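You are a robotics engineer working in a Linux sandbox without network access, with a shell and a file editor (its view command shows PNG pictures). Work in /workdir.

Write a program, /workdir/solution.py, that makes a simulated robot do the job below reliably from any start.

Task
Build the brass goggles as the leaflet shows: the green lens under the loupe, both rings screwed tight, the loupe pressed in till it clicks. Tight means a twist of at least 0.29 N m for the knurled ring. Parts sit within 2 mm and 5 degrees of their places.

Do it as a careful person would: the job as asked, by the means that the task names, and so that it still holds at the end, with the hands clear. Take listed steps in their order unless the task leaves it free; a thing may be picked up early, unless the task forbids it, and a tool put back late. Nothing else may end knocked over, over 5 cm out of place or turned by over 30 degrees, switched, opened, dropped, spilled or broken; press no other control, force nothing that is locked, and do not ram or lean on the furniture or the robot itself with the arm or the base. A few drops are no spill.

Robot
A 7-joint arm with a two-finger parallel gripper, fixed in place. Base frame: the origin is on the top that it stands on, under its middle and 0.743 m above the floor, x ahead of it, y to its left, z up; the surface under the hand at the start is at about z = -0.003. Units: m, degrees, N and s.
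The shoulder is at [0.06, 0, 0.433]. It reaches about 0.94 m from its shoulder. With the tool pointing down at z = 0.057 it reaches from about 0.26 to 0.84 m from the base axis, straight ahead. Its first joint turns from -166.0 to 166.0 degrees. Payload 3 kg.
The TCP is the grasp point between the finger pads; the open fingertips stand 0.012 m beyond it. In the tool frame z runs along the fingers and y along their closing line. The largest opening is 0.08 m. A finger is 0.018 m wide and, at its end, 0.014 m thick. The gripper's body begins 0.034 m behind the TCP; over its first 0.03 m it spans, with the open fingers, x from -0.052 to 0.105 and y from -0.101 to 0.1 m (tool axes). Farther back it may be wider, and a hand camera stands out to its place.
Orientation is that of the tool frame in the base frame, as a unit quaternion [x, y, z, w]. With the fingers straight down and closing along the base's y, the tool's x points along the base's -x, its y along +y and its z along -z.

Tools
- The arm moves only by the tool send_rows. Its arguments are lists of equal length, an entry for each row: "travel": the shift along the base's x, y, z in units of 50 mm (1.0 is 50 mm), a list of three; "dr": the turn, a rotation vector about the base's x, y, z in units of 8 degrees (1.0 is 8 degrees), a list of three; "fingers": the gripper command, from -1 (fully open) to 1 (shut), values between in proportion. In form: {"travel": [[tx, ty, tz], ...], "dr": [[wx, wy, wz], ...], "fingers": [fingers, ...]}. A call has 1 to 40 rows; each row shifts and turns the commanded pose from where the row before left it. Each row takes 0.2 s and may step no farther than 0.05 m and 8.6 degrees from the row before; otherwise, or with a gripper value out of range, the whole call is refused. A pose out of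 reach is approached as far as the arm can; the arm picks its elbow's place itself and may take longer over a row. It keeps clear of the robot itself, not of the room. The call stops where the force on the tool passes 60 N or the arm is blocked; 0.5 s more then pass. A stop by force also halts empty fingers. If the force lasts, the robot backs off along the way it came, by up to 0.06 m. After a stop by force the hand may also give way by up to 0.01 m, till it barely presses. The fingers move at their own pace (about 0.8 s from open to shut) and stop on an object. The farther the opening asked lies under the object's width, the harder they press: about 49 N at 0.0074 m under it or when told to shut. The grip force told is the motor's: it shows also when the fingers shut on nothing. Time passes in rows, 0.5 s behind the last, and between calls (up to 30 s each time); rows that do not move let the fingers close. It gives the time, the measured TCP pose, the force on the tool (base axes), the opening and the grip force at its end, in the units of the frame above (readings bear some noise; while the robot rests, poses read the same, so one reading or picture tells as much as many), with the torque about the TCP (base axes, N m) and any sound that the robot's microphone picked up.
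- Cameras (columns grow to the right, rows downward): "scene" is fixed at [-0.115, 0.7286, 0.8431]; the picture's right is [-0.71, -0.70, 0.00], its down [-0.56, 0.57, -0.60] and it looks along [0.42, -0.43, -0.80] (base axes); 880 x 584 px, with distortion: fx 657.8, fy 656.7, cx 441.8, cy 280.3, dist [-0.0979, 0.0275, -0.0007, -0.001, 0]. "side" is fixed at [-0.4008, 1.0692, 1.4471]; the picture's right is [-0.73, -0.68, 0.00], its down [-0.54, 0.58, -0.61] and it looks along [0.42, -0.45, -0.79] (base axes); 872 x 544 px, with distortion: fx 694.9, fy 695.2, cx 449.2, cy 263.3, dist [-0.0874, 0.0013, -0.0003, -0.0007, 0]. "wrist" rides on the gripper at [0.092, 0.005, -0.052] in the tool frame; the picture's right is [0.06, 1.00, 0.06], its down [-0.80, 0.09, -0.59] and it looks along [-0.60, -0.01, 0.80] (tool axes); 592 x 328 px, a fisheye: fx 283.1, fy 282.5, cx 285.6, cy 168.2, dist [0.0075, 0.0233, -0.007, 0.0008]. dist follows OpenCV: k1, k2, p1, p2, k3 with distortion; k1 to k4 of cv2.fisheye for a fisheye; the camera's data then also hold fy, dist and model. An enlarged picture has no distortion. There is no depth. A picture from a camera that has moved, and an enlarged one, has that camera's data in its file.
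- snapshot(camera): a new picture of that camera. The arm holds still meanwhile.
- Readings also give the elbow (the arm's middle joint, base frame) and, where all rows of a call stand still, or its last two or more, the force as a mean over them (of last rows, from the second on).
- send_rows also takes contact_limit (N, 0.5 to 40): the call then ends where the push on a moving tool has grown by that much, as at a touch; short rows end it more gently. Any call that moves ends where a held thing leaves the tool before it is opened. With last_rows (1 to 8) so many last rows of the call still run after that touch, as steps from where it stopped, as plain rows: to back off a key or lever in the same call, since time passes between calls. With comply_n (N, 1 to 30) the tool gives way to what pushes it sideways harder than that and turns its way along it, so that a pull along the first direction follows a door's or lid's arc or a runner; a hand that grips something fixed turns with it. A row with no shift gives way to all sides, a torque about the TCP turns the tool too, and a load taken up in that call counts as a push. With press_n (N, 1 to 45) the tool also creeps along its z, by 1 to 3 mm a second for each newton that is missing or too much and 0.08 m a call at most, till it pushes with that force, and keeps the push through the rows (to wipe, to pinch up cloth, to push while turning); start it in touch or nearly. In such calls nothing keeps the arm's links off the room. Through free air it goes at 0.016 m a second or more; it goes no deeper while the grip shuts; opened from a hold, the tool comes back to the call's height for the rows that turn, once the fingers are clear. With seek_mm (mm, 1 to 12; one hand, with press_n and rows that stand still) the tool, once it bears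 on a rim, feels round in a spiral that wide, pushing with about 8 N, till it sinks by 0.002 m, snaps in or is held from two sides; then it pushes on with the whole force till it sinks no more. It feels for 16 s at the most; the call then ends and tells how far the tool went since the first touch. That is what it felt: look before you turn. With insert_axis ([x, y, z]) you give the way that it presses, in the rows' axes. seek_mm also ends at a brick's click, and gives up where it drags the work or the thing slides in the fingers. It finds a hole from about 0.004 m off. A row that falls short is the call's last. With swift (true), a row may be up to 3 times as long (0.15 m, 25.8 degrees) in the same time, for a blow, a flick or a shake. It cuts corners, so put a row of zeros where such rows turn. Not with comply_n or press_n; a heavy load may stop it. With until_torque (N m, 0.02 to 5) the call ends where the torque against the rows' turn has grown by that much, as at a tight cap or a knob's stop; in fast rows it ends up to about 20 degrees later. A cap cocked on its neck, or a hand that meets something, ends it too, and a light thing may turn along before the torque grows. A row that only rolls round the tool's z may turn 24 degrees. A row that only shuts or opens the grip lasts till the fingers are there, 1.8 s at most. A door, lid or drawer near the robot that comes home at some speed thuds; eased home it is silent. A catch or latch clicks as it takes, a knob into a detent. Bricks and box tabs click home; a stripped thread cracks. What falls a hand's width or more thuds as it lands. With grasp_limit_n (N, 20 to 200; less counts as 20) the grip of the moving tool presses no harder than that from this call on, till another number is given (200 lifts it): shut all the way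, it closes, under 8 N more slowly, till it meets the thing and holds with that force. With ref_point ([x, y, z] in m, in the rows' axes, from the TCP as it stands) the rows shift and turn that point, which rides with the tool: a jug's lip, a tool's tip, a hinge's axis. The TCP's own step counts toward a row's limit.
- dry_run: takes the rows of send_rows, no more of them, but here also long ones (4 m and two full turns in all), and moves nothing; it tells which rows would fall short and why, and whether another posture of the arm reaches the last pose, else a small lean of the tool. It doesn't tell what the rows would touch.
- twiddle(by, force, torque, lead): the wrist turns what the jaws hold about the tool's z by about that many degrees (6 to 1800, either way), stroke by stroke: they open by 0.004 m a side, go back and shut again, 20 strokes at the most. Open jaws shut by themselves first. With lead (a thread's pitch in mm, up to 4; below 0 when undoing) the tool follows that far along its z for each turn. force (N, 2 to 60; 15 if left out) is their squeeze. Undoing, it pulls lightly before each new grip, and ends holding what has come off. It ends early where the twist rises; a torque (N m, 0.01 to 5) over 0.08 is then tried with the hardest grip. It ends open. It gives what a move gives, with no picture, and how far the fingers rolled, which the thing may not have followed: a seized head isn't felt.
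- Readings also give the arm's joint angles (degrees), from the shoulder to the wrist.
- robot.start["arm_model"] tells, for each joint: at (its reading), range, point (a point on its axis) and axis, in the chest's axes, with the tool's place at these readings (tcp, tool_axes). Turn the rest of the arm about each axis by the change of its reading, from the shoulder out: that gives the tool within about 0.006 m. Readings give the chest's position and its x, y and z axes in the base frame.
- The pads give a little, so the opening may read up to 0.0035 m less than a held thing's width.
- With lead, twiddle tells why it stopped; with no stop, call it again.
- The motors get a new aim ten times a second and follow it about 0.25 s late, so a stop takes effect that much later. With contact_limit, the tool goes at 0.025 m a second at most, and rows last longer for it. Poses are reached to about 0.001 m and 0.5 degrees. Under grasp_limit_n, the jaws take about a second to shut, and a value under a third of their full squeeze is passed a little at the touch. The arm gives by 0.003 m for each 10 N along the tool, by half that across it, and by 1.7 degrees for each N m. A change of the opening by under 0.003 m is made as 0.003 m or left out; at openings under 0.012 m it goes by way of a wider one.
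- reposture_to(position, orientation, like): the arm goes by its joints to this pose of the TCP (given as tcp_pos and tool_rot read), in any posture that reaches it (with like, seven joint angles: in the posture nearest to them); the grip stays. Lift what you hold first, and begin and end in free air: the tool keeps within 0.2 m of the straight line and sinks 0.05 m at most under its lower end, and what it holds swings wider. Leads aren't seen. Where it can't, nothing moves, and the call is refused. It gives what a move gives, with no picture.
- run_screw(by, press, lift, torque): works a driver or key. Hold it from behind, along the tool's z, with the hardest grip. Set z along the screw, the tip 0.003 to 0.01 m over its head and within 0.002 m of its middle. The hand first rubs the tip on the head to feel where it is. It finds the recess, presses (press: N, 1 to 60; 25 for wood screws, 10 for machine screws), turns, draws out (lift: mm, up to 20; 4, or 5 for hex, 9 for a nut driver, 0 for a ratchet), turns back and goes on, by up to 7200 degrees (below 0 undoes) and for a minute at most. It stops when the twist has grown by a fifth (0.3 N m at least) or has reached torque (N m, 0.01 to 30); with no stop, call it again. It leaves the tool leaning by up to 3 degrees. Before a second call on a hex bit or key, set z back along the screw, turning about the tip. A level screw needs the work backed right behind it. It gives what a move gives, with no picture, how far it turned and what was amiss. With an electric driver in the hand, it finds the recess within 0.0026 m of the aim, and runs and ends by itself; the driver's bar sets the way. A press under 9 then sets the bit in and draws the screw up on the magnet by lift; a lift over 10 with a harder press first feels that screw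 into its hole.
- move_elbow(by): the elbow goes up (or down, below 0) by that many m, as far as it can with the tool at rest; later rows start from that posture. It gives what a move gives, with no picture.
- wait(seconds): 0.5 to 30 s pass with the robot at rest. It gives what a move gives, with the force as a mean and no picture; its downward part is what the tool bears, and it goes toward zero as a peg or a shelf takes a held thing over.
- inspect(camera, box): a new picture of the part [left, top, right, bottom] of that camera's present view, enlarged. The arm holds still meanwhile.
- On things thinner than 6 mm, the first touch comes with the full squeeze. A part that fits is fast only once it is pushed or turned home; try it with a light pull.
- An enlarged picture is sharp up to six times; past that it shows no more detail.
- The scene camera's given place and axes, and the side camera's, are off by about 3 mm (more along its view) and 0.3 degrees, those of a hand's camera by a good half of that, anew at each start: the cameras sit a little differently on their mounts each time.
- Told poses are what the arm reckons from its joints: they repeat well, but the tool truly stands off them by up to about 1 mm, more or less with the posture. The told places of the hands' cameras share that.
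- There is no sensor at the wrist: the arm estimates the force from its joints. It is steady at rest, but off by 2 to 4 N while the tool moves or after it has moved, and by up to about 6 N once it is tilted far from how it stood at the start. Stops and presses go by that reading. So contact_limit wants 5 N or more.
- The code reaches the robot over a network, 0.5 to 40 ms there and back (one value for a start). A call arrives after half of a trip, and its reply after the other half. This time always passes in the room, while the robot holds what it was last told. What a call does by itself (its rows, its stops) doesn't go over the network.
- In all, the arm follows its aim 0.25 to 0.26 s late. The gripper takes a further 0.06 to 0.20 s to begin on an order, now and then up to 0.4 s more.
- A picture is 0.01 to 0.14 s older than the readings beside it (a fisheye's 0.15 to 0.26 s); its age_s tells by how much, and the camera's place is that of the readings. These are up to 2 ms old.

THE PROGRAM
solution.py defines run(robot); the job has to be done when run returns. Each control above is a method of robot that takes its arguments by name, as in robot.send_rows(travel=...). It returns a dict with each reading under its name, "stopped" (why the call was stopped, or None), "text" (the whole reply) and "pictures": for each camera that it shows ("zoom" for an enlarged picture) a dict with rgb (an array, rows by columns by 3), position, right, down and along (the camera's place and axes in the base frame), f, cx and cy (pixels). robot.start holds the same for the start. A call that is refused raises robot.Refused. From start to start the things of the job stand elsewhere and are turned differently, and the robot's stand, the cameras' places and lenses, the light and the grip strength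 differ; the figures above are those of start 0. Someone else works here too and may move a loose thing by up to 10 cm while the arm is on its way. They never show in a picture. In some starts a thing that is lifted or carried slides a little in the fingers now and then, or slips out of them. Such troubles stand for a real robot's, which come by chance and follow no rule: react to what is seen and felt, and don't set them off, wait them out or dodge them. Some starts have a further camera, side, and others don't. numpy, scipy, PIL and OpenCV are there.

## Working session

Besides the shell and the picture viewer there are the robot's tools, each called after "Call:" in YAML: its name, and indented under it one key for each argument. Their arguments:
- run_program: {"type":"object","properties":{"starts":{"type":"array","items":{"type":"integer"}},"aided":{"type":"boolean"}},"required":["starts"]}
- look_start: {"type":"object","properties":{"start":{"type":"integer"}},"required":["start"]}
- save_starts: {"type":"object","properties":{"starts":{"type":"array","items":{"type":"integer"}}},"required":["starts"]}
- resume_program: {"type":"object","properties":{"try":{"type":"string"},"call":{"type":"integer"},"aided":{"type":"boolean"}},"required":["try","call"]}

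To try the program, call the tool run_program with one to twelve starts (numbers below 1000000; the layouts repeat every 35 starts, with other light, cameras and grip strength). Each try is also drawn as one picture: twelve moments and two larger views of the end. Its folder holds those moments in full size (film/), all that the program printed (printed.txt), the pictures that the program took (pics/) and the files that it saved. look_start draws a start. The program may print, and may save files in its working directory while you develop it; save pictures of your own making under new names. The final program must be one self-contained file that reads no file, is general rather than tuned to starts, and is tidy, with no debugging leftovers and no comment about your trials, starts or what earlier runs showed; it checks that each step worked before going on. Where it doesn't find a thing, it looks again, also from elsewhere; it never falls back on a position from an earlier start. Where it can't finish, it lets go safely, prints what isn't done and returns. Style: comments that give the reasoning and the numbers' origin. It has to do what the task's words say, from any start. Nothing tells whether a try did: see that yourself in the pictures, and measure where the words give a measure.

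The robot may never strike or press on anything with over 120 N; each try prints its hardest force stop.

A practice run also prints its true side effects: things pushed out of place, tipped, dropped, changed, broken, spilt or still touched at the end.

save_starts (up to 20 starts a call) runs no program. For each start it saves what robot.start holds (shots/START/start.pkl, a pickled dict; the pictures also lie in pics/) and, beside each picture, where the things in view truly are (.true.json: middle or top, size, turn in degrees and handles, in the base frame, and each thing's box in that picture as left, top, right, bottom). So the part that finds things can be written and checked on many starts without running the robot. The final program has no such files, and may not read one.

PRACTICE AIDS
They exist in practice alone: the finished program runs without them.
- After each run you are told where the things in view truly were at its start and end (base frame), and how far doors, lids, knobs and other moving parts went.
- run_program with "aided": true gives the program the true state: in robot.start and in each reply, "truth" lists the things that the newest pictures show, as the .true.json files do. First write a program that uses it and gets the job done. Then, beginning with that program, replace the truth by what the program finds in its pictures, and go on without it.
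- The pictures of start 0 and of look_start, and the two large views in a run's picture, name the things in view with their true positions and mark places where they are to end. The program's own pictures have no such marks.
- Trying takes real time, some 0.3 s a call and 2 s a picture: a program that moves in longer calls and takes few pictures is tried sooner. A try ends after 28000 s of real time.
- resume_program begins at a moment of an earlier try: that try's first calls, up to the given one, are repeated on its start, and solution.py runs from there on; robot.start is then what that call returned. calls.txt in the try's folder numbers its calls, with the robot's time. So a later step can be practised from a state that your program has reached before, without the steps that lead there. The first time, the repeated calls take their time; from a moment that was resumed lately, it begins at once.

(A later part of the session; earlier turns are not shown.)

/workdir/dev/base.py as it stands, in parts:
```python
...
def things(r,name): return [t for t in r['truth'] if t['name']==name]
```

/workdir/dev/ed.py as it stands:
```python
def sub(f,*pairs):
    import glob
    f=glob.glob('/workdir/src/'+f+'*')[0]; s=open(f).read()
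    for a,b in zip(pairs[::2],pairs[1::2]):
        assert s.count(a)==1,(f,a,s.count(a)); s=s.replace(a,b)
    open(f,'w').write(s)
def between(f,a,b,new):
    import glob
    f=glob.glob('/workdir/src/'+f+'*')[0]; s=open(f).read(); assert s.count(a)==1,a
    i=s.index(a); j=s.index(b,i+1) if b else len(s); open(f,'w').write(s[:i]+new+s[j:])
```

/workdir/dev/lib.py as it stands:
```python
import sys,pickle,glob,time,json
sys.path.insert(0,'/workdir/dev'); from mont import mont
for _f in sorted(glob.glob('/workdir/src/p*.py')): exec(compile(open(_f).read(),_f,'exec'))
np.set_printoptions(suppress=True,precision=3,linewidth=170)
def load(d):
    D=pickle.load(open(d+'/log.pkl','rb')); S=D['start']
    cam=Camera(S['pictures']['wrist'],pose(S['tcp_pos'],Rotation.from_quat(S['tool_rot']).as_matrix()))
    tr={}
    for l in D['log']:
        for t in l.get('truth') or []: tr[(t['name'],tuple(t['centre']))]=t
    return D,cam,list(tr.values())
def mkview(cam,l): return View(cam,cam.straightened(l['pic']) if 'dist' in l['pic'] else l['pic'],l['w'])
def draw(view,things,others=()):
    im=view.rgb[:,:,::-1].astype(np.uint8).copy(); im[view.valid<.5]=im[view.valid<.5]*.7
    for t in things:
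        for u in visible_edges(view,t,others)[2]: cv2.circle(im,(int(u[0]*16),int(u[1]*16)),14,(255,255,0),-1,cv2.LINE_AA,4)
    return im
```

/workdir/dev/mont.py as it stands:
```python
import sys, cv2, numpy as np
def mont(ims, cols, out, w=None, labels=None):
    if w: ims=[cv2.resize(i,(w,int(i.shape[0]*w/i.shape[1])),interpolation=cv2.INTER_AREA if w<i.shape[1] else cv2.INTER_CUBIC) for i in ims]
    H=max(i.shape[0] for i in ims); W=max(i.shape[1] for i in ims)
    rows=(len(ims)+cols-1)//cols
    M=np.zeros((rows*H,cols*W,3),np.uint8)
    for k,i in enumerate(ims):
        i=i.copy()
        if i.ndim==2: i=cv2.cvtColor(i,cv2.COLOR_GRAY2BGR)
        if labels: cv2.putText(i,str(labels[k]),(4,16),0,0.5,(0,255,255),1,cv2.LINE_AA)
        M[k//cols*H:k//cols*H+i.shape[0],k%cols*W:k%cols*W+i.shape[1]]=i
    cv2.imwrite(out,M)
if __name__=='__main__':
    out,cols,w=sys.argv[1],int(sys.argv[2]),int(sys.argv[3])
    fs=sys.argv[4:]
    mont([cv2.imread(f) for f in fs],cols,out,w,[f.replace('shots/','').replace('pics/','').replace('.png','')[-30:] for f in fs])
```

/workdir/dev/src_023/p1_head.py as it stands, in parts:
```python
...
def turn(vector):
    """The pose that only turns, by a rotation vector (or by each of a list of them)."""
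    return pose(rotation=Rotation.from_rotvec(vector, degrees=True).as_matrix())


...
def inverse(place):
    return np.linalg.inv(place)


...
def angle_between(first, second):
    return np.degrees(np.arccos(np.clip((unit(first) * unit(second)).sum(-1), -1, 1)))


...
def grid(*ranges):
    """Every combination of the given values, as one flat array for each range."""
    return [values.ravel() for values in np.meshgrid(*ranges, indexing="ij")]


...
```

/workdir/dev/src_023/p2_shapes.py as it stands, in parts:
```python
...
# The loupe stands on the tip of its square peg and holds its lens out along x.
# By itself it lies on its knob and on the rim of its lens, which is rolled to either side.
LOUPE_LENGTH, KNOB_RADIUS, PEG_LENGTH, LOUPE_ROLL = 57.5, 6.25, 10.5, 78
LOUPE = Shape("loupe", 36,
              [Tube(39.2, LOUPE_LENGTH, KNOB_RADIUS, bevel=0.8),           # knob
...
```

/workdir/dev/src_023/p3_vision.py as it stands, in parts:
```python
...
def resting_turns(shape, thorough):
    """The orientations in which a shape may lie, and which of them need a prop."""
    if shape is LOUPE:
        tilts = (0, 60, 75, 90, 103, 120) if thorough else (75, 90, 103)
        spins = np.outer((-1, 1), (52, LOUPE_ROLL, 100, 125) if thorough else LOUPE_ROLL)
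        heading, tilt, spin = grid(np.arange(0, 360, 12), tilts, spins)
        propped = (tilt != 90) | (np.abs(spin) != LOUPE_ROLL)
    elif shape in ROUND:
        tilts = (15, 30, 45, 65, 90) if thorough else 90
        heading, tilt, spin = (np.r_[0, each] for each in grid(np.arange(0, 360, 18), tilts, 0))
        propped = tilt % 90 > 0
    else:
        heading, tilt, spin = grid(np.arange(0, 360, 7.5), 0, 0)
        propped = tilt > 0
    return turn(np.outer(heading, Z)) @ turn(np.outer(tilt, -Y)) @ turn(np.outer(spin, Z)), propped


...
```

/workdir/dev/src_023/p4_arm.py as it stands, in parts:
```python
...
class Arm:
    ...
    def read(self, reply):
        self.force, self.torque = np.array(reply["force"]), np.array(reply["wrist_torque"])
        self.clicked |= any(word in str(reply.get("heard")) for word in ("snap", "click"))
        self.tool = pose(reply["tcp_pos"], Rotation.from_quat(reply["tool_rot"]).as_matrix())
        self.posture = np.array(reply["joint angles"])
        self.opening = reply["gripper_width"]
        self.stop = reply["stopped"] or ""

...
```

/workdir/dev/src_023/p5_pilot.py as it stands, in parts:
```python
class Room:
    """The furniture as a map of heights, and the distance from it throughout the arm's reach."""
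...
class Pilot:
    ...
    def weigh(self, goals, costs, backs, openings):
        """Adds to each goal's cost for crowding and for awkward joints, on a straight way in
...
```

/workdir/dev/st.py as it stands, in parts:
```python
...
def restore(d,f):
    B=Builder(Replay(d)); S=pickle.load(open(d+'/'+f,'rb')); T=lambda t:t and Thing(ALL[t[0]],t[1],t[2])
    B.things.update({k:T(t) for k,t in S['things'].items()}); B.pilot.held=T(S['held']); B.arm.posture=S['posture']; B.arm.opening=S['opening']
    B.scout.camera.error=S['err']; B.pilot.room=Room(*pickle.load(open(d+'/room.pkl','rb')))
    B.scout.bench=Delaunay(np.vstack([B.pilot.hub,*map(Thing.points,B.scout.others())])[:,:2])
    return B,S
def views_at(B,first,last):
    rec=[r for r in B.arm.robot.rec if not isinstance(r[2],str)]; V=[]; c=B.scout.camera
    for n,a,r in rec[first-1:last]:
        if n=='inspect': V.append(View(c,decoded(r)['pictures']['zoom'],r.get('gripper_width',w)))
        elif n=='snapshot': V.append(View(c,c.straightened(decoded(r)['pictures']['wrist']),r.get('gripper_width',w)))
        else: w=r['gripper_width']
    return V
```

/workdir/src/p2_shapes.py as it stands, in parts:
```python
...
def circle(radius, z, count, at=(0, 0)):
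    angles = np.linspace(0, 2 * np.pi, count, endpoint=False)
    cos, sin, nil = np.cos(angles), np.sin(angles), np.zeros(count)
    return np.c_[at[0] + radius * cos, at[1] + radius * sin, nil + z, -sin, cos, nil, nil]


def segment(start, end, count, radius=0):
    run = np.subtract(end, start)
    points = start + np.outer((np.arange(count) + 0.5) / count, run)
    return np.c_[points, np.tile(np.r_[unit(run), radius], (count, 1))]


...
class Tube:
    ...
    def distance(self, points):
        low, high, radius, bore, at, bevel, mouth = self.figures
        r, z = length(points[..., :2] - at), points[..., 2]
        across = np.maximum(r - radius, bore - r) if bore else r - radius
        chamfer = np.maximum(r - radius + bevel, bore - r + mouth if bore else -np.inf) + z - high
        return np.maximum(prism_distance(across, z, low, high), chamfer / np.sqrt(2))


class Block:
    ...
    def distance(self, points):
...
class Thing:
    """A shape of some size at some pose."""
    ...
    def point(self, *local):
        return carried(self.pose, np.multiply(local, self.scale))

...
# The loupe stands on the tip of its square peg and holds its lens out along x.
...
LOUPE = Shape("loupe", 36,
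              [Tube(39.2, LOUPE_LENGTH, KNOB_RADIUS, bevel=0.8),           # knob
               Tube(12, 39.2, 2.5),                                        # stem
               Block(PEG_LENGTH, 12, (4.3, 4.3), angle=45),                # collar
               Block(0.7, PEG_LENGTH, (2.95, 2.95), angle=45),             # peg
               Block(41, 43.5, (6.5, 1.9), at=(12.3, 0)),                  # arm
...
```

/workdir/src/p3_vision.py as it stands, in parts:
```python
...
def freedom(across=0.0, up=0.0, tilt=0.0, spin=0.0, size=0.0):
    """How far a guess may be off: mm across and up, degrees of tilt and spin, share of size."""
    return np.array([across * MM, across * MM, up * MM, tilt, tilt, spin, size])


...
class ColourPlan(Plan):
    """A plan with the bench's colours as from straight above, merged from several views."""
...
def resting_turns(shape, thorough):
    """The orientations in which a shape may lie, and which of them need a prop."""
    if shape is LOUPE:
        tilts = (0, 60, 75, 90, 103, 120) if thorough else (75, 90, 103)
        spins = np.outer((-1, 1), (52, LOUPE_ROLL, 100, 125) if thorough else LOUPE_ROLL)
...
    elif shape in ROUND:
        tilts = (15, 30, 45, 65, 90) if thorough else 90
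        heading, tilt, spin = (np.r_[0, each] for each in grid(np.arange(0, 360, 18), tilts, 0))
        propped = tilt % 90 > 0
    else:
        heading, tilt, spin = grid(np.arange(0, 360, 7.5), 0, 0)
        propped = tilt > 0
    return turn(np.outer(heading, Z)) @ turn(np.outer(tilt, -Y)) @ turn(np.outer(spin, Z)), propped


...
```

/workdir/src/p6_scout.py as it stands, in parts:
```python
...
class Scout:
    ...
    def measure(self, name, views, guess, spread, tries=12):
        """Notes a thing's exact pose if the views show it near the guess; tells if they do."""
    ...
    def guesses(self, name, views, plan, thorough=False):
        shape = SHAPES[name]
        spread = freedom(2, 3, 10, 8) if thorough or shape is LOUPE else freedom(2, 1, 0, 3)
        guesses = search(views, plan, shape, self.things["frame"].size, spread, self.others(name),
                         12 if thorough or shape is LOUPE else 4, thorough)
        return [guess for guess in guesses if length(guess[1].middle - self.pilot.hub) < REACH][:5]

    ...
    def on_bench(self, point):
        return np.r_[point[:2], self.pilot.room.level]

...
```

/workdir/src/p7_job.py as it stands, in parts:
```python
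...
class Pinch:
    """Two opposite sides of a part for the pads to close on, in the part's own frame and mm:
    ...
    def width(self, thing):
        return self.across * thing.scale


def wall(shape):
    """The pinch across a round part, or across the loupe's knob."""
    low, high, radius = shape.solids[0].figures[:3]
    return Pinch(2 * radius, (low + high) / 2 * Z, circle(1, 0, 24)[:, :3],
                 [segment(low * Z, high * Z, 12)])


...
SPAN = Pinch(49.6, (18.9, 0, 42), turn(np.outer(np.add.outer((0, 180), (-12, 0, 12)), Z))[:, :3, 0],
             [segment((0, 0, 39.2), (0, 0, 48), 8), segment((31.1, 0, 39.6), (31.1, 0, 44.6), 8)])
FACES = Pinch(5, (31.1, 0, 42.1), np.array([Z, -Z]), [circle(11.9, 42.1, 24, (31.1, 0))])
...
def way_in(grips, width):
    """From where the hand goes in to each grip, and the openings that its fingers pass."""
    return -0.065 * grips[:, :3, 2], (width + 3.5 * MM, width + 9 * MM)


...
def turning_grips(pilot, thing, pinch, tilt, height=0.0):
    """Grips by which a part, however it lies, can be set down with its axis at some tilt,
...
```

```bash
cd /workdir && cat src/p4_arm.py src/p5_pilot.py
```

```text
# ---------------------------------------------------------------------------------------
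# The robot
# ---------------------------------------------------------------------------------------

ROW_SHIFT, ROW_TURN, ROW_TIME, MOST_ROWS = 0.05, 8.0, 0.2, 40    # send_rows' units and limit
TOUCH = 7       # N; the arm's force reading alone wanders by up to 4


class Chain:
    """The arm's kinematics, from robot.start["arm_model"]; postures come in stacks."""

    def __init__(self, start):
        model = start["arm_model"]
        chest = pose(start["chest position"], np.transpose(start["chest axes"]))
        self.at = np.array(model["at"])
        self.low, self.high = np.transpose(model["range"])
        self.points = carried(chest, model["point"])
        self.axes = unit(np.array(model["axis"]) @ chest[:3, :3].T)
        axes = Rotation.from_matrix(np.transpose(model["tool_axes"])).as_matrix()
        self.tool = chest @ pose(model["tcp"], axes)

    def forward(self, postures):
        """The tool's poses, and a point on each joint's axis and that axis."""
        link = pose(np.zeros((len(postures), 3)))
        points, axes = [], []
        for point, axis, change in zip(self.points, self.axes, (postures - self.at).T):
            points.append(link[:, :3, :3] @ point + link[:, :3, 3])
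            axes.append(link[:, :3, :3] @ axis)
            link = link @ pose(point) @ turn(np.outer(change, axis)) @ pose(-point)
        return link @ self.tool, np.stack(points, 1), np.stack(axes, 1)

    def solve(self, postures, goals, rounds, spare=False):
        """Postures that reach the goals by the least change, as the robot's own rows do, and
        whether they do. With `spare` the free elbow also draws the joints off their limits."""
        postures = np.array(np.broadcast_to(postures, (len(goals), 7)))
        middle, half = (self.high + self.low) / 2, (self.high - self.low) / 2
        for left in range(rounds, -1, -1):
            tools, points, axes = self.forward(postures)
            error = np.c_[(goals - tools)[:, :3, 3], np.radians(turn_between(tools, goals))]
            if not left:
                return postures, length(error) < 0.5 * MM
            rates = np.concatenate([np.cross(axes, tools[:, None, :3, 3] - points), axes], -1)
            jacobian = np.swapaxes(rates, 1, 2)
            wish = np.zeros(postures.shape + (1,))
            if spare and left > 5:
                off = (postures - middle) / half
                wish[..., 0] = -0.25 * off ** 7 - 0.15 * off * [0, 0, 1, 0, 0, 0, 0]
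            damped = jacobian @ rates + 1e-4 * np.eye(6)
            step = wish + rates @ np.linalg.solve(damped, error[..., None] - jacobian @ wish)
            step = np.degrees(step[..., 0])
            step /= np.maximum(1, np.abs(step).max(1, keepdims=True) / 20)
            postures = np.clip(postures + step, self.low, self.high)

    def margin(self, postures):
        """How far each posture's tightest joint is from its limit."""
        return np.minimum(postures - self.low, self.high - postures).min(-1)

    def arm_balls(self, postures):
        """Balls over the forearm and the wrist's housing, in the base frame."""
        _, points, axes = self.forward(postures)
        elbow, wrist = points[:, 3], points[:, 5]
        centres = [elbow] + [wrist - back * axes[:, 4] for back in np.linspace(0, 0.36, 7)]
        centres += [wrist - back * axes[:, 4] + out * axes[:, 5]
                    for back, out in ((0, 0.07), (0.06, 0.06), (0.12, 0.04))]
        centres = np.stack(centres, 1)
        return np.concatenate([centres, np.full(centres.shape[:2] + (1,), 0.06)], -1)


class Arm:
    """Sends the robot's calls and keeps its newest readings."""

    def __init__(self, robot):
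        self.robot = robot
        self.chain = Chain(robot.start)
        self.clicked = False
        self.read(robot.start)
        self.aim = self.tool            # the commanded pose, from which rows count
        self.asked = self.opening       # the opening asked

    def read(self, reply):
        self.force, self.torque = np.array(reply["force"]), np.array(reply["wrist_torque"])
        self.clicked |= any(word in str(reply.get("heard")) for word in ("snap", "click"))
        self.tool = pose(reply["tcp_pos"], Rotation.from_quat(reply["tool_rot"]).as_matrix())
        self.posture = np.array(reply["joint angles"])
        self.opening = reply["gripper_width"]
        self.stop = reply["stopped"] or ""

    def call(self, name, **arguments):
        """Runs a control after which the commanded pose is where the tool stands."""
        self.read(getattr(self.robot, name)(**arguments))
        self.aim = self.tool
        if "left the tool" in self.stop:
            raise Setback("the part slipped out of the fingers")

    def rows(self, count, shift=np.zeros(3), spin=np.zeros(3), **options):
        fingers = float(np.clip(1 - 2 * self.asked / FULL_OPENING, -1, 1))
        self.call("send_rows", travel=[(shift / count / ROW_SHIFT).tolist()] * count,
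                  dr=[(spin / count / ROW_TURN).tolist()] * count, fingers=[fingers] * count,
                  **options)

    def line(self, goal, speed=0.06, **options):
        """Moves the tool straight to a pose; tells whether it got there without a stop."""
        shift, spin = (goal - self.aim)[:3, 3], turn_between(self.aim, goal)
        count = max(length(shift) / (speed * ROW_TIME), length(spin) / ROW_TURN, 1)
        self.rows(int(min(np.ceil(count), MOST_ROWS)), shift, spin, **options)
        if not self.stop:
            self.aim = goal
        return not self.stop

    def feel(self, goal):
        """Creeps toward a pose until something is in the way; tells how far short it stays."""
        unloaded = self.force
        if not self.line(goal, 0.008, contact_limit=TOUCH):
            # The arm draws back from a touch by some 2 mm, and a part that only caught on a
            # chamfer slides on; so it goes on in steps, by the force read at rest.
            way = (goal - self.aim)[:3, 3]
            steps = int(length(way) / (1.2 * MM)) + 1
            for _ in range(steps):
                self.shift(way / steps)
                if (unloaded - self.force) @ unit(way) > TOUCH:
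                    break
            self.line(self.tool)
        return length((goal - self.tool)[:3, 3])

    def wiggle(self):
        """Feels round with a light push down, so that a part caught on a rim slips in."""
        self.rows(3, press_n=8, seek_mm=3, insert_axis=(-Z).tolist())

    def shift(self, vector, **options):
        return self.line(pose(vector) @ self.aim, **options)

    def roll(self, angle):
        """Turns the downward tool clockwise; tells the torque against that."""
        self.line(self.aim @ turn(angle * Z))
        return self.torque[2]

    def jaws(self, opening, **options):
        aim, self.asked = self.aim, min(opening, FULL_OPENING)
        self.rows(2, **options)
        self.aim = aim

    def swing(self, posture):
        """Moves by the joints, in legs short enough to follow the path that was checked; a leg
        that the robot refuses is halved. Tells whether it got there."""
        first = self.posture
        legs = int(np.abs((posture - first)[:6]).max() // 50) + 1
        waypoints = list(np.linspace(posture, first, legs + 1)[:-1])
        while waypoints:
            goal = self.chain.forward(waypoints[-1][None])[0][0]
            try:
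                self.call("reposture_to", position=goal[:3, 3].tolist(),
                          orientation=Rotation.from_matrix(goal[:3, :3]).as_quat().tolist(),
                          like=waypoints[-1].tolist())
            except self.robot.Refused:
                if length(waypoints[-1] - first) < 10:
                    return False
                waypoints.append((waypoints[-1] + first) / 2)
                continue
            if self.stop:
                raise Setback(f"the arm stopped on its way: {self.stop}")
            self.aim, first = goal, waypoints.pop()
        return True

    def rest(self):
        """Lets the arm settle, for a picture is up to a quarter of a second old."""
        self.read(self.robot.wait(seconds=0.5))


class Room:
    """The furniture as a map of heights, and the distance from it throughout the arm's reach."""
    CELL, RADIUS, CEILING = 7 * MM, 1.05, 0.62

    def __init__(self, hub, level, cloud):
        self.level, self.marks = level, cKDTree(cloud[:, :2])
        steps = np.arange(-self.RADIUS, self.RADIUS, self.CELL)
        self.corner = hub + (steps[0], steps[0], level)
        cells = hub[:2] + np.column_stack(grid(steps, steps)).reshape(len(steps), -1, 2)
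        heights = np.full(cells.shape[:2], -1.0)
        cloud = cloud[(cloud[:, 2] > level + 0.022) & (length((cloud - hub)[:, :2]) < 1)]
        indices = np.round((cloud - self.corner)[:, :2] / self.CELL).astype(int)
        np.maximum.at(heights, tuple(indices.T), cloud[:, 2])
        heights = np.maximum(ndimage.grey_closing(heights, 4), self.leaflet_and_wall(cells, cloud))
        # On the robot's own plate stand the arm's column and, behind it, a pole.
        heights[length(cells - hub[:2]) < 0.08] = 0.45
        heights[length(cells - (-0.16, 0.17)) < 0.05] = self.CEILING
        self.heights = heights
        # Layer by layer; a byte holds whole mm up to 140, which is as far as anything looks.
        self.field = np.full((int(self.CEILING / self.CELL) + 1, *heights.shape), 140, np.uint8)
        for layer in range(len(self.field)):
            across = cells_from(heights >= level + (layer - 0.5) * self.CELL).clip(0, 20)
            for up, above in enumerate(self.field[layer:layer + 20]):
                above[:] = np.minimum(above, np.sqrt(across ** 2 + up ** 2) * self.CELL / MM + 0.5)

    def leaflet_and_wall(self, cells, cloud):
        """Blank paper and plaster have no edges, so the leaflet's slope is drawn through its
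        print, and the wall that it stands against is put up behind its ridge."""
        tall, sheet = cloud[cloud[:, 2] > self.level + 0.09], []
        for trio in RANDOM.choice(tall, (300, 3)) if len(tall) else ():
            normal = unit(np.cross(*(trio[1:] - trio[0])))
            near = tall[np.abs((tall - trio[0]) @ normal) < 4 * MM]
            if 0.25 < abs(normal[2]) < 0.75 and len(near) > len(sheet):
                sheet = near
        if len(sheet) < 100:
            return -1
        centre = sheet.mean(0)
        normal = np.linalg.eigh(np.cov(sheet.T))[1][:, 0]
        slope = -normal[:2] / normal[2]
        sideways = unit(slope[::-1] * (1, -1))
        first, last = np.percentile(sheet[:, :2] @ sideways, (0.5, 99.5)) + (-0.02, 0.02)
        ridge = np.percentile(sheet[:, 2], 99.5) + 0.015
        plane = centre[2] + (cells - centre[:2]) @ slope
        paper = np.where((cells @ sideways > first) & (cells @ sideways < last), plane, -1)
        return np.where(plane > ridge + 0.05, self.CEILING, np.minimum(paper, ridge))

    def distance(self, points):
        x, y, z = np.moveaxis((points - self.corner) / self.CELL, -1, 0)
        return ndimage.map_coordinates(self.field, (z, x, y), float, order=1, mode="nearest") * MM


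def unease(gap, comfort):
    """A cost that grows from 0 at a comfortable gap to 1 at none."""
    return (1 - gap / comfort).clip(0) ** 2


class Pilot:
    """Chooses among poses of the tool and brings the arm there without touching anything."""

    def __init__(self, arm, camera, things):
        self.arm, self.chain, self.hand, self.things = arm, arm.chain, camera.hand, things
        self.hub = self.chain.points[0] * (1, 1, 0)
        self.room = Room(self.hub, 0, np.zeros((0, 3)))
        self.held = None        # the thing in the fingers, with its pose in the tool frame
        self.whim = 0           # chance's share in a choice, lest one that failed be made again

    def gap(self, centres, radii, floor=0.0):
        """For each set of balls, its least distance from the room and the known things."""
        # The map is good to about 4 mm.
        gaps = np.minimum(self.room.distance(centres) - 4 * MM,
                          centres[..., 2] - self.room.level - floor)
        for thing in (PLATE, *self.things.values()):
            near = length(centres - thing.middle) < thing.extent + radii + 0.03
            gaps[near] = np.minimum(gaps[near], thing.distance(centres[near]))
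        return (gaps - radii).min(-1)

    def tool_gap(self, tools, parts, floor=0.0):
        return np.concatenate([self.gap(carried(batch, parts[:, :3]), parts[:, 3], floor)
                               for batch in np.array_split(tools, len(tools) // 200 + 1)])

    def arm_gap(self, postures):
        parts = self.chain.arm_balls(postures)
        return self.gap(parts[..., :3], parts[..., 3])

    def weigh(self, goals, costs, backs, openings):
        """Adds to each goal's cost for crowding and for awkward joints, on a straight way in
        from `backs` behind it. Gives the costs, infinite where the hand or the arm doesn't
        fit, and the postures from which to go in. A cost of 1 is a mild dislike."""
        costs = np.array(np.broadcast_to(costs, len(goals)), float)
        ways = [pose(share * backs) @ goals for share in (0, 0.15, 0.4, 0.7, 1)]
        fingers = np.vstack([finger_balls(opening) for opening in openings])
        for parts, floor, least, comfort in ((self.hand, 0, 2, 30), (fingers, -1, 0.3, 6)):
            gaps = np.where(np.isfinite(costs), comfort, 0.0)
            for tools in ways:
                live = gaps > least
                gaps[live] = np.minimum(gaps[live], self.tool_gap(tools[live], parts, floor) / MM)
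            costs += np.where(gaps > least, 4 * unease(gaps, comfort), np.inf)
        live = np.argsort(costs)[:min(np.isfinite(costs).sum(), 160)]
        best, postures = np.full(len(goals), np.inf), np.zeros((len(goals), 7))
        outward = bearing(goals[live, :3, 3] - self.hub)
        seeds = [np.outer(outward, np.eye(7)[0]) + (0, 20, 0, 130, twist, 40, roll)
                 for twist, roll in itertools.product((-80, 0, 80), (-135, 45))]
        for seed in [self.arm.posture, *seeds] if len(live) else ():
            outer, reached = self.chain.solve(seed, ways[-1][live], 35, spare=True)
            inner, inside = self.chain.solve(outer, goals[live], 6)
            margin = np.minimum(self.chain.margin(outer), self.chain.margin(inner))
            gaps = np.minimum(self.arm_gap(outer), self.arm_gap(inner))
            trip = np.abs(outer - self.arm.posture) @ (1, 1, 1, 1, 1, 1, 0.5) / 150
            total = costs[live] + 3 * unease(margin, 20) + 3 * unease(gaps, 0.04) + trip
            better = reached & inside & (margin > 2) & (gaps > 5 * MM) & (total < best[live])
            best[live[better]], postures[live[better]] = total[better], outer[better]
        return best, postures

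    def roll_room(self, goals, postures):
        """How far the tool can roll either way from each goal, up to 85 degrees."""
        room = np.full(len(goals), 85)
        for way in (-1, 1):
            rolled = postures
            for roll in range(5, 90, 10):
                tools = goals @ turn(way * roll * Z)
                rolled, reached = self.chain.solve(rolled, tools, 6)
                gaps = np.minimum(self.tool_gap(tools, self.hand), self.arm_gap(rolled))
                free = reached & (self.chain.margin(rolled) > 3) & (gaps > 5 * MM)
                room = np.where(free, room, room.clip(0, max(roll - 10, 0)))
        return room

    def travel_gap(self, postures):
        """The least gap round the arm, the hand and its load in each posture. They also stay
        as high as a loose part stands, in case one has been moved into the way."""
        parts = [self.hand, finger_balls(self.arm.opening)]
        if self.held:
            points = self.held.points()[::5]
            parts.append(np.c_[points, np.zeros(len(points))])
        tools = self.chain.forward(postures)[0]
        return np.minimum(self.tool_gap(tools, np.vstack(parts), 0.02), self.arm_gap(postures))

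    def route(self, posture):
        """A clear chain of postures to this one, or None. Low ways are tried first, so that what
        slips out doesn't fall far; then ever wilder ones: higher, nearer the hub, with more
        stops and with the elbow anyhow."""
        ends = np.array([self.arm.posture, posture])
        end_gaps = self.travel_gap(ends)
        ways = [(2, 0, 0), (2, 0.11, 0), (4, 0.11, 0), (2, 0.16, 0), (4, 0.16, 0), (2, 0.24, 0)]
        for count, height, wild in ways + [(4, 0.11, wild) for wild in np.linspace(0.3, 1, 30)]:
            seeds = np.linspace(*ends, count)
            tools = self.chain.forward(seeds)[0]
            spokes = (tools[:, :3, 3] - self.hub) * (1, 1, 0)
            higher, inward = wild * RANDOM.random((2, count, 1))
            shifts = ((height + 0.3 * higher - tools[:, 2, 3:]).clip(0) * Z
                      + inward * (0.38 * unit(spokes) - spokes))
            vias, reached = self.chain.solve(RANDOM.normal(seeds, 15 * wild), pose(shifts) @ tools,
                                             25, spare=wild > 0.6)
            stops = [ends[0], *vias[reached & (length(shifts) > 5 * MM)], ends[1]]
            path = np.vstack([np.linspace(first, last, int(np.abs(last - first).max() / 1.5) + 5)
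                              for first, last in zip(stops, stops[1:])])
            # 12 mm are wanted, except near an end that has less.
            away = length(path[:, None] - ends)
            wanted = np.minimum(12 * MM, (end_gaps - MM + away * MM / 2).min(1))
            if (self.travel_gap(path) > wanted).all():
                return stops[1:]
        return None

    def reach(self, goals, costs, backs=np.zeros(3), openings=None):
        """Goes to `backs` behind the best of the goals, and tells which one that is."""
        costs = costs + self.whim * RANDOM.random(len(goals))
        costs, postures = self.weigh(goals, costs, backs, openings or [self.arm.opening])
        for index in np.argsort(costs)[:min(np.isfinite(costs).sum(), 8)]:
            stops = self.route(postures[index])
            if stops and all(self.arm.swing(stop) for stop in stops):
                return index
        raise NoRoom("the hand finds no room there")
```

```bash
cd /workdir && python3 - <<'E'
exec(open('dev/ed.py').read())
sub('p2','''# By itself it lies on its knob and on the rim of its lens, which is rolled to either side.
LOUPE_LENGTH, KNOB_RADIUS, PEG_LENGTH, LOUPE_ROLL = 57.5, 6.25, 10.5, 78
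''','''# By itself it lies on its knob and on the rim of its lens, which is rolled to either side; or
# it stands on the same two with its peg in the air.
LOUPE_LENGTH, KNOB_RADIUS, PEG_LENGTH, LOUPE_ROLL, HEADSTAND_TILT = 57.5, 6.25, 10.5, 78, 161
''')
sub('p3','''        heading, tilt, spin = grid(np.arange(0, 360, 12), tilts, spins)
        propped = (tilt != 90) | (np.abs(spin) != LOUPE_ROLL)
''','''        heading, tilt, spin = np.hstack([grid(np.arange(0, 360, 12), *each)
                                         for each in ((tilts, spins), (HEADSTAND_TILT, 180))])
        propped = (tilt != HEADSTAND_TILT) & ((tilt != 90) | (np.abs(spin) != LOUPE_ROLL))
''')
E
cat > dev/u1.py <<'E'
exec(open('/workdir/dev/st.py').read())
d='/workdir/runs/024_start170'
B,S=restore(d,'st376.pkl')
rec=[r for r in B.arm.robot.rec if not isinstance(r[2],str)]
print([(i+1,r[0]) for i,r in enumerate(rec) if 376<=i<=422 and r[0] in('inspect','snapshot')])
V=views_at(B,376,387); print(len(V))
c=B.scout.on_bench(np.array([.308,.181,0]))
G=B.scout.guesses('loupe',V,ColourPlan(c,.25,V))
for s,g in G: print(round(s,2),g.middle,g.tilt)
V2=views_at(B,410,420); print(len(V2))
print(B.scout.measure('loupe',V2,G[0][1],freedom(3,3,8,6),4))
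t=B.things['loupe']; print(t.middle,t.tilt)
pickle.dump((t.pose,t.size),open('/workdir/my/head170.pkl','wb'))
cv2.imwrite('/workdir/my/u1.png',np.hstack([cv2.resize(draw(v,[t]),(450,450)) for v in V2]))
E
python3 dev/u1.py
```

```text
[(380, 'snapshot'), (383, 'snapshot'), (387, 'snapshot'), (391, 'inspect'), (394, 'inspect'), (399, 'inspect'), (402, 'inspect'), (405, 'inspect'), (409, 'inspect'), (412, 'inspect'), (417, 'inspect'), (420, 'inspect')]
3
0.57 [0.389 0.196 0.016] 161.42451772987246
0.3 [0.383 0.21  0.001] 91.8199988646203
0.22 [0.554 0.265 0.004] 45.406637574734866
0.21 [0.505 0.237 0.004] 84.51360148395548
0.2 [0.41  0.204 0.013] 151.98369408489543
3
True
[0.389 0.196 0.014] 161.63547159981493
```

View /workdir/my/u1.png

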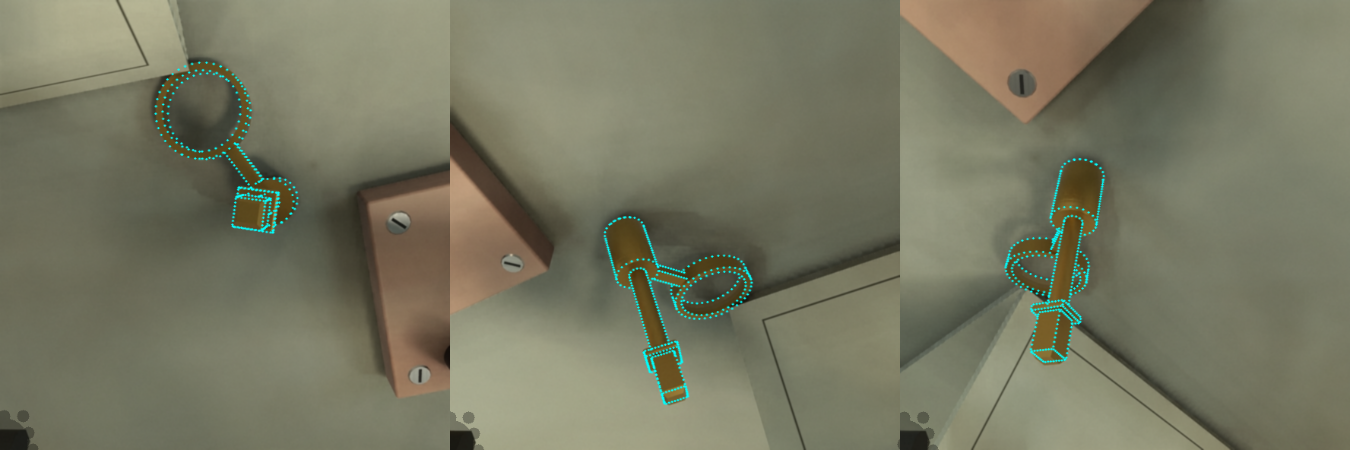

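```bash
cd /workdir && cat > dev/u2.py <<'E'
exec(open('/workdir/dev/st.py').read())
d='/workdir/runs/024_start170'
B,S=restore(d,'st376.pkl')
p,s=pickle.load(open('/workdir/my/head170.pkl','rb'))
t=B.things['loupe']=Thing(LOUPE,p,s)
STEM=Pinch(5,(0,0,26),circle(1,0,24)[:,:3],[segment(13*Z,39*Z,12)])
PEG=Pinch(5.9,(0,0,5),turn(np.outer((45,135,225,315),Z))[:,:3,0],[segment(1*Z,10*Z,8)])
for n,pinch in (('FACES',FACES),('SPAN',SPAN),('wall',wall(LOUPE)),('stem',STEM),('peg',PEG)):
    g,c=turning_grips(B.pilot,t,pinch,90)
    w=B.pilot.weigh(g,c,*way_in(g,pinch.width(t)))[0]
    print(n,len(g)-1,np.isfinite(w).sum(),np.sort(c)[:3],np.sort(w)[:3])
    for i in w.argsort()[:3]:
        if np.isfinite(w[i]): print('   ',(inverse(t.pose)@g[i])[:3,3]/t.scale,(inverse(t.pose)@g[i])[:3,1],(inverse(t.pose)@g[i])[:3,2],angle_between(g[i][:3,2],-Z))
E
python3 dev/u2.py
```

```text
FACES 0 0 [inf] [inf]
SPAN 0 0 [inf] [inf]
wall 0 0 [inf] [inf]
stem 0 0 [inf] [inf]
peg 0 0 [inf] [inf]
```

```bash
cd /workdir && ls runs/024_start170/film | tr '\n' ' '; python3 dev/mont.py my/m170.png 2 760 $(ls runs/024_start170/film/* | tail -1) runs/024_start170/room.png
cat > dev/u3.py <<'E'
exec(open('/workdir/dev/u2.py').read().split('for n,pinch')[0])
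print('room dist at peg',B.pilot.room.distance(np.array([t.point(0,0,z) for z in (0,10,25,40,55)])))
B.pilot.room=Room(B.pilot.hub,B.pilot.room.level,np.zeros((0,3)))
exec('for n,pinch'+open('/workdir/dev/u2.py').read().split('for n,pinch')[1])
E
python3 dev/u3.py
```

```text
00_0s.png 01_34s.png 02_75s.png 03_151s.png 04_234s.png 05_329s.png 06_457s.png 07_633s.png 08_894s.png 09_1045s.png 10_1237s.png 11_1404s.png room dist at peg [0.037 0.036 0.036 0.034 0.034]
FACES 0 0 [inf] [inf]
SPAN 0 0 [inf] [inf]
wall 0 0 [inf] [inf]
stem 0 0 [inf] [inf]
peg 0 0 [inf] [inf]
```

View /workdir/my/m170.png

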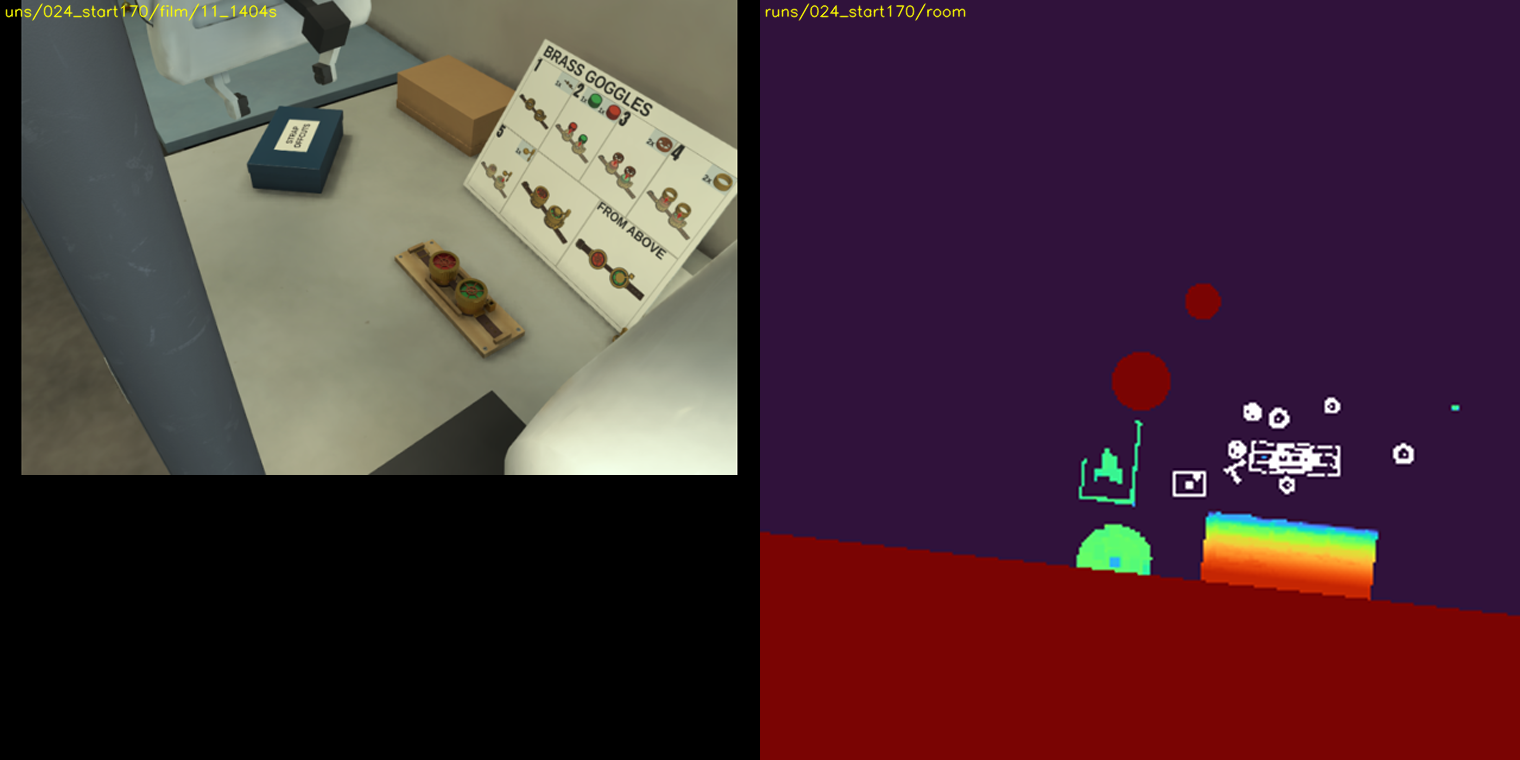

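```bash
cd /workdir && cat > dev/u3.py <<'E'
exec(open('/workdir/dev/u2.py').read().split('for n,pinch')[0])
SHANK=Pinch(8.6,(0,0,11),turn(np.outer((45,135,225,315),Z))[:,:3,0],[segment(10.5*Z,12*Z,8)])
for tilt in (105,120,135):
  for n,pinch in (('wall',wall(LOUPE)),('stem',STEM),('peg',PEG)):
    g,c=turning_grips(B.pilot,t,pinch,tilt)
    w=B.pilot.weigh(g,c,*way_in(g,pinch.width(t)))[0]
    print(tilt,n,len(g)-1,np.isfinite(w).sum(),np.sort(c)[:3],np.sort(w)[:3])
    for i in w.argsort()[:2]:
        if np.isfinite(w[i]): print('   ',(inverse(t.pose)@g[i])[:3,3]/t.scale,(inverse(t.pose)@g[i])[:3,1],(inverse(t.pose)@g[i])[:3,2],angle_between(g[i][:3,2],-Z))
E
python3 dev/u3.py
```

```text
105 wall 0 0 [inf] [inf]
105 stem 58 0 [2.456 2.605 2.619] [inf inf inf]
105 peg 0 0 [inf] [inf]
120 wall 0 0 [inf] [inf]
120 stem 121 0 [2.335 2.368 2.398] [inf inf inf]
120 peg 39 0 [2.943 2.943 2.947] [inf inf inf]
135 wall 6 0 [7.537 8.236 8.906] [inf inf inf]
135 stem 183 14 [2.335 2.368 2.398] [7.258 7.564 8.35 ]
    [-2.421  4.194 22.963] [ 0.866  0.5   -0.   ] [ 0.424 -0.734  0.531] 49.859986637425386
    [-2.272  3.935 22.374] [ 0.866  0.5   -0.   ] [ 0.441 -0.764  0.471] 53.6195560026736
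135 peg 118 47 [2.587 2.587 2.591] [6.656 6.93  7.004]
    [-3.788  3.788 -5.119] [ 0.707  0.707 -0.   ] [ 0.622 -0.622  0.476] 49.20606322708448
    [-3.659  3.659 -5.809] [0.707 0.707 0.   ] [ 0.597 -0.597  0.536] 45.38295429129198
```

```bash
cd /workdir && ls -t dev | head -40 | tr '\n' ' '; cat dev/b.sh; cat dev/x2.py; ls dev/x*.py; tail -n 25 $(ls -t dev/x*.py | head -1); cat dev/dbg.py
```

```text
u3.py u2.py u1.py dbg.py src_023 w3.py tw.py sum.py t4.py src_017 t3.py rf2.py rf.py w2.py w.py v.sh x2.py t2.py l1.py r1.py c1.py src_015 lv.py l2.py t1.py st.py p1.py src_014 ed.py x1.py b.sh lib.py s2.py s1.py h1.py e5.py top.py k1.py e4.py last.py #!/bin/bash
cd /workdir; cat src/p*.py "$@" dev/dbg.py > solution.py; python3 -c "import solution"

_steps=Builder.steps
Builder.steps=lambda self:[s for i,s in enumerate(_steps(self)) if i in (0,7,8)]
dev/x1.py
dev/x2.py

_steps=Builder.steps
Builder.steps=lambda self:[s for i,s in enumerate(_steps(self)) if i in (0,7,8)]

# ---- development only -------------------------------------------------------------
import sys, pickle, time, traceback, os
np.set_printoptions(suppress=True,precision=1,linewidth=220)
class DBG: out=None; fits=[]; n=0; rec=[]; t0=time.time(); calls=0; weigh=None; pilot=None; cam=None
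def log(*a):
    if DBG.out: print('%4d %3d'%(time.time()-DBG.t0,DBG.calls),*a,file=DBG.out,flush=True)
def _draw(view,things,others=()):
    im=view.rgb[:,:,::-1].astype(np.uint8).copy()
    for t in things:
        for u in visible_edges(view,t,others)[2]: cv2.circle(im,(int(u[0]*16),int(u[1]*16)),14,(255,255,0),-1,cv2.LINE_AA,4)
    return im
def tstr(t): return '%s %s tilt%.1f yaw%.1f'%(t.shape.name,t.pose[:3,3]/MM,angle_between(t.pose[:3,2],Z),bearing(t.pose[:3,0]))
_fit=fit
def fit(views,guess,spread,others=(),*a,**k):
    share,t=_fit(views,guess,spread,others,*a,**k); DBG.n+=1; DBG.best=max(getattr(DBG,'best',0),share)
    log('FIT#%d %.2f'%(DBG.n,share),tstr(t),'d',(t.middle-guess.middle)/MM,'r',turn_between(guess.pose,t.pose),'s%.3f'%t.size)
    for i,v in enumerate(views): cv2.imwrite('f%03d_%d.jpg'%(DBG.n,i),_draw(v,[t],others),[1,85])
    return share,t
_meas=Scout.measure
def _m(self,name,*a,**k):
    DBG.best=0; r=_meas(self,name,*a,**k); log('MEAS',bool(r),'%.2f'%DBG.best,name); return r
Scout.measure=_m
_cal=calibrate
def calibrate(camera,*a):
    share,t=_cal(camera,*a); log('CAL %.2f'%share,tstr(t),'s%.4f'%t.size,camera.error[:3,3]/MM,10*turn_between(pose(),camera.error)); return share,t
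_search=search
def search(views,plan,shape,*a,**k):
    G=_search(views,plan,shape,*a,**k); log('SEARCH',shape.name,' '.join('%.2f%s'%(s,(g.middle/MM).astype(int)) for s,g in G[:4]))
    t=getattr(plan,'tint',None)
    if t is not None: cv2.imwrite('plan%d.jpg'%DBG.calls,(np.exp(np.dstack([-t[...,1],0*t[...,0],t[...,0]]))*110).clip(0,255).astype(np.uint8))
    return G
_room=Room.__init__
def _r(self,hub,level,cloud,*a):
    _room(self,hub,level,cloud,*a); im=cv2.applyColorMap((np.sqrt(self.heights.clip(0)/.35)*255).clip(0,255).astype(np.uint8),cv2.COLORMAP_TURBO)
    for t in (DBG.pilot.things.values() if DBG.pilot else ()):
        ij=((carried(t.pose,t.shape.edges[:,:3]*t.scale)-self.corner)/self.CELL).round().astype(int); im[ij[:,0],ij[:,1]]=255
    cv2.imwrite('room.png',im); pickle.dump((hub,level,cloud),open('room.pkl','wb')); log('ROOM',len(cloud))
Room.__init__=_r
_weigh=Pilot.weigh
def _w(self,goals,*a,**k):
    DBG.pilot=self; DBG.weigh=(goals,*a); t=time.time(); r=_weigh(self,goals,*a,**k); c=r[0]; i=c.argmin()
    if len(goals)>1: log('weigh %d ok %d best %.1f tilt %.0f q'%(len(goals),np.isfinite(c).sum(),c[i],angle_between(goals[i,:3,2],-Z)),r[1][i].astype(int),'%.1fs'%(time.time()-t))
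    return r
Pilot.weigh=_w
def _state():
    p=DBG.pilot; f=lambda t:t and (t.shape.name,t.pose,t.size)
    return dict(things={k:f(t) for k,t in p.things.items()},held=f(p.held),posture=p.arm.posture,opening=p.arm.opening,err=DBG.cam.error,weigh=DBG.weigh)
def _sb(self,*a):
    Exception.__init__(self,*a)
    if DBG.pilot and DBG.pilot.things: log('SETBACK',*a); pickle.dump(_state(),open('sb%d.pkl'%DBG.calls,'wb'))
def _wrapstep(n):
    g=getattr(Builder,n)
    def f(self,*a):
        DBG.cam=self.scout.camera; DBG.pilot=self.pilot; log('STEP',n,*a); pickle.dump(_state(),open('st%d.pkl'%DBG.calls,'wb')); return g(self,*a)
    setattr(Builder,n,f)
for _n in('survey','mount','screw_on','stand_loupe','fit_loupe','withdraw','lay_out','make_room','put_down'): _wrapstep(_n)
_lies=Builder.lies_at
def _l(self,name,seat,within):
    r=_lies(self,name,seat,within); off=self.things['frame'].local(self.things[name].pose[:3,3])-seat
    if length(off)<15: log('AT',name,r,off,'tilt%.1f'%angle_between(self.things[name].pose[:3,2],Z))
    return r
Builder.lies_at=_l
Setback.__init__=_sb
_rec=Builder.recover
def _rc(self):
    e=sys.exc_info()[1]
    if not isinstance(e,Setback): log('BUG',traceback.format_exc())
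    return _rec(self)
Builder.recover=_rc
_ti=Builder.tighten
def _t(self,*a):
    r=_ti(self,*a); log('TWIST %.2f'%r); return r
Builder.tighten=_t
class Proxy:
    def __init__(s,r): s.r=r; s.start=r.start; s.Refused=r.Refused
    def __getattr__(s,name):
        def f(**k):
            try: r=getattr(s.r,name)(**k)
            except s.Refused as e: log('REFUSED',name,e); pickle.dump((name,k,str(e)),DBG.rec); raise
            DBG.calls+=1; pickle.dump((name,k,dict(r,pictures={a:dict(p,rgb=cv2.imencode('.png',p['rgb'])[1]) for a,p in (r.get('pictures') or {}).items()})),DBG.rec); DBG.rec.flush()
            if name in('send_rows','twiddle','reposture_to') and (name!='reposture_to' or r['stopped'] or DBG.pilot.held):
                extra={a:b for a,b in r.items() if a not in('text','pictures','truth','tcp_pos','tool_rot','force','wrist_torque','gripper_width','finger_force','joint angles','elbow','chest position','chest axes','time_s','mean force') and b is not None and not a.startswith(('joints al','stopped in'))}
                log(name[:4],'t%.0f'%r['time_s'],('%s r%.0f'%(np.sum(k['travel'],0)*50,np.sum(k['dr'],0)[2]*8)) if 'travel' in k else '',{a:b for a,b in k.items() if np.isscalar(b)} or '','p',np.array(r['tcp_pos'])/MM,'F',r['force'],'Tz',r['wrist_torque'][2],'w%.1f/%.0f'%(r['gripper_width']/MM,r['finger_force']),('heard\': \''+extra.pop('heard')+"'" if 'heard' in extra else ''),str(extra).replace('the force on the tool changed by as much as was asked','TOUCH').split('; the commanded')[0][:150] if extra else '')
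            return r
        return f
_run=run
def run(robot):
    DBG.out=open('out.txt','w'); DBG.rec=open('rec.pkl','wb'); pickle.dump(dict(start=robot.start,rec=[]),DBG.rec)
    try: _run(Proxy(robot))
    except Exception: log(traceback.format_exc()); print('CRASH')
    log('END rss',__import__('resource').getrusage(0).ru_maxrss//1024,'cpu %d'%time.process_time())
```

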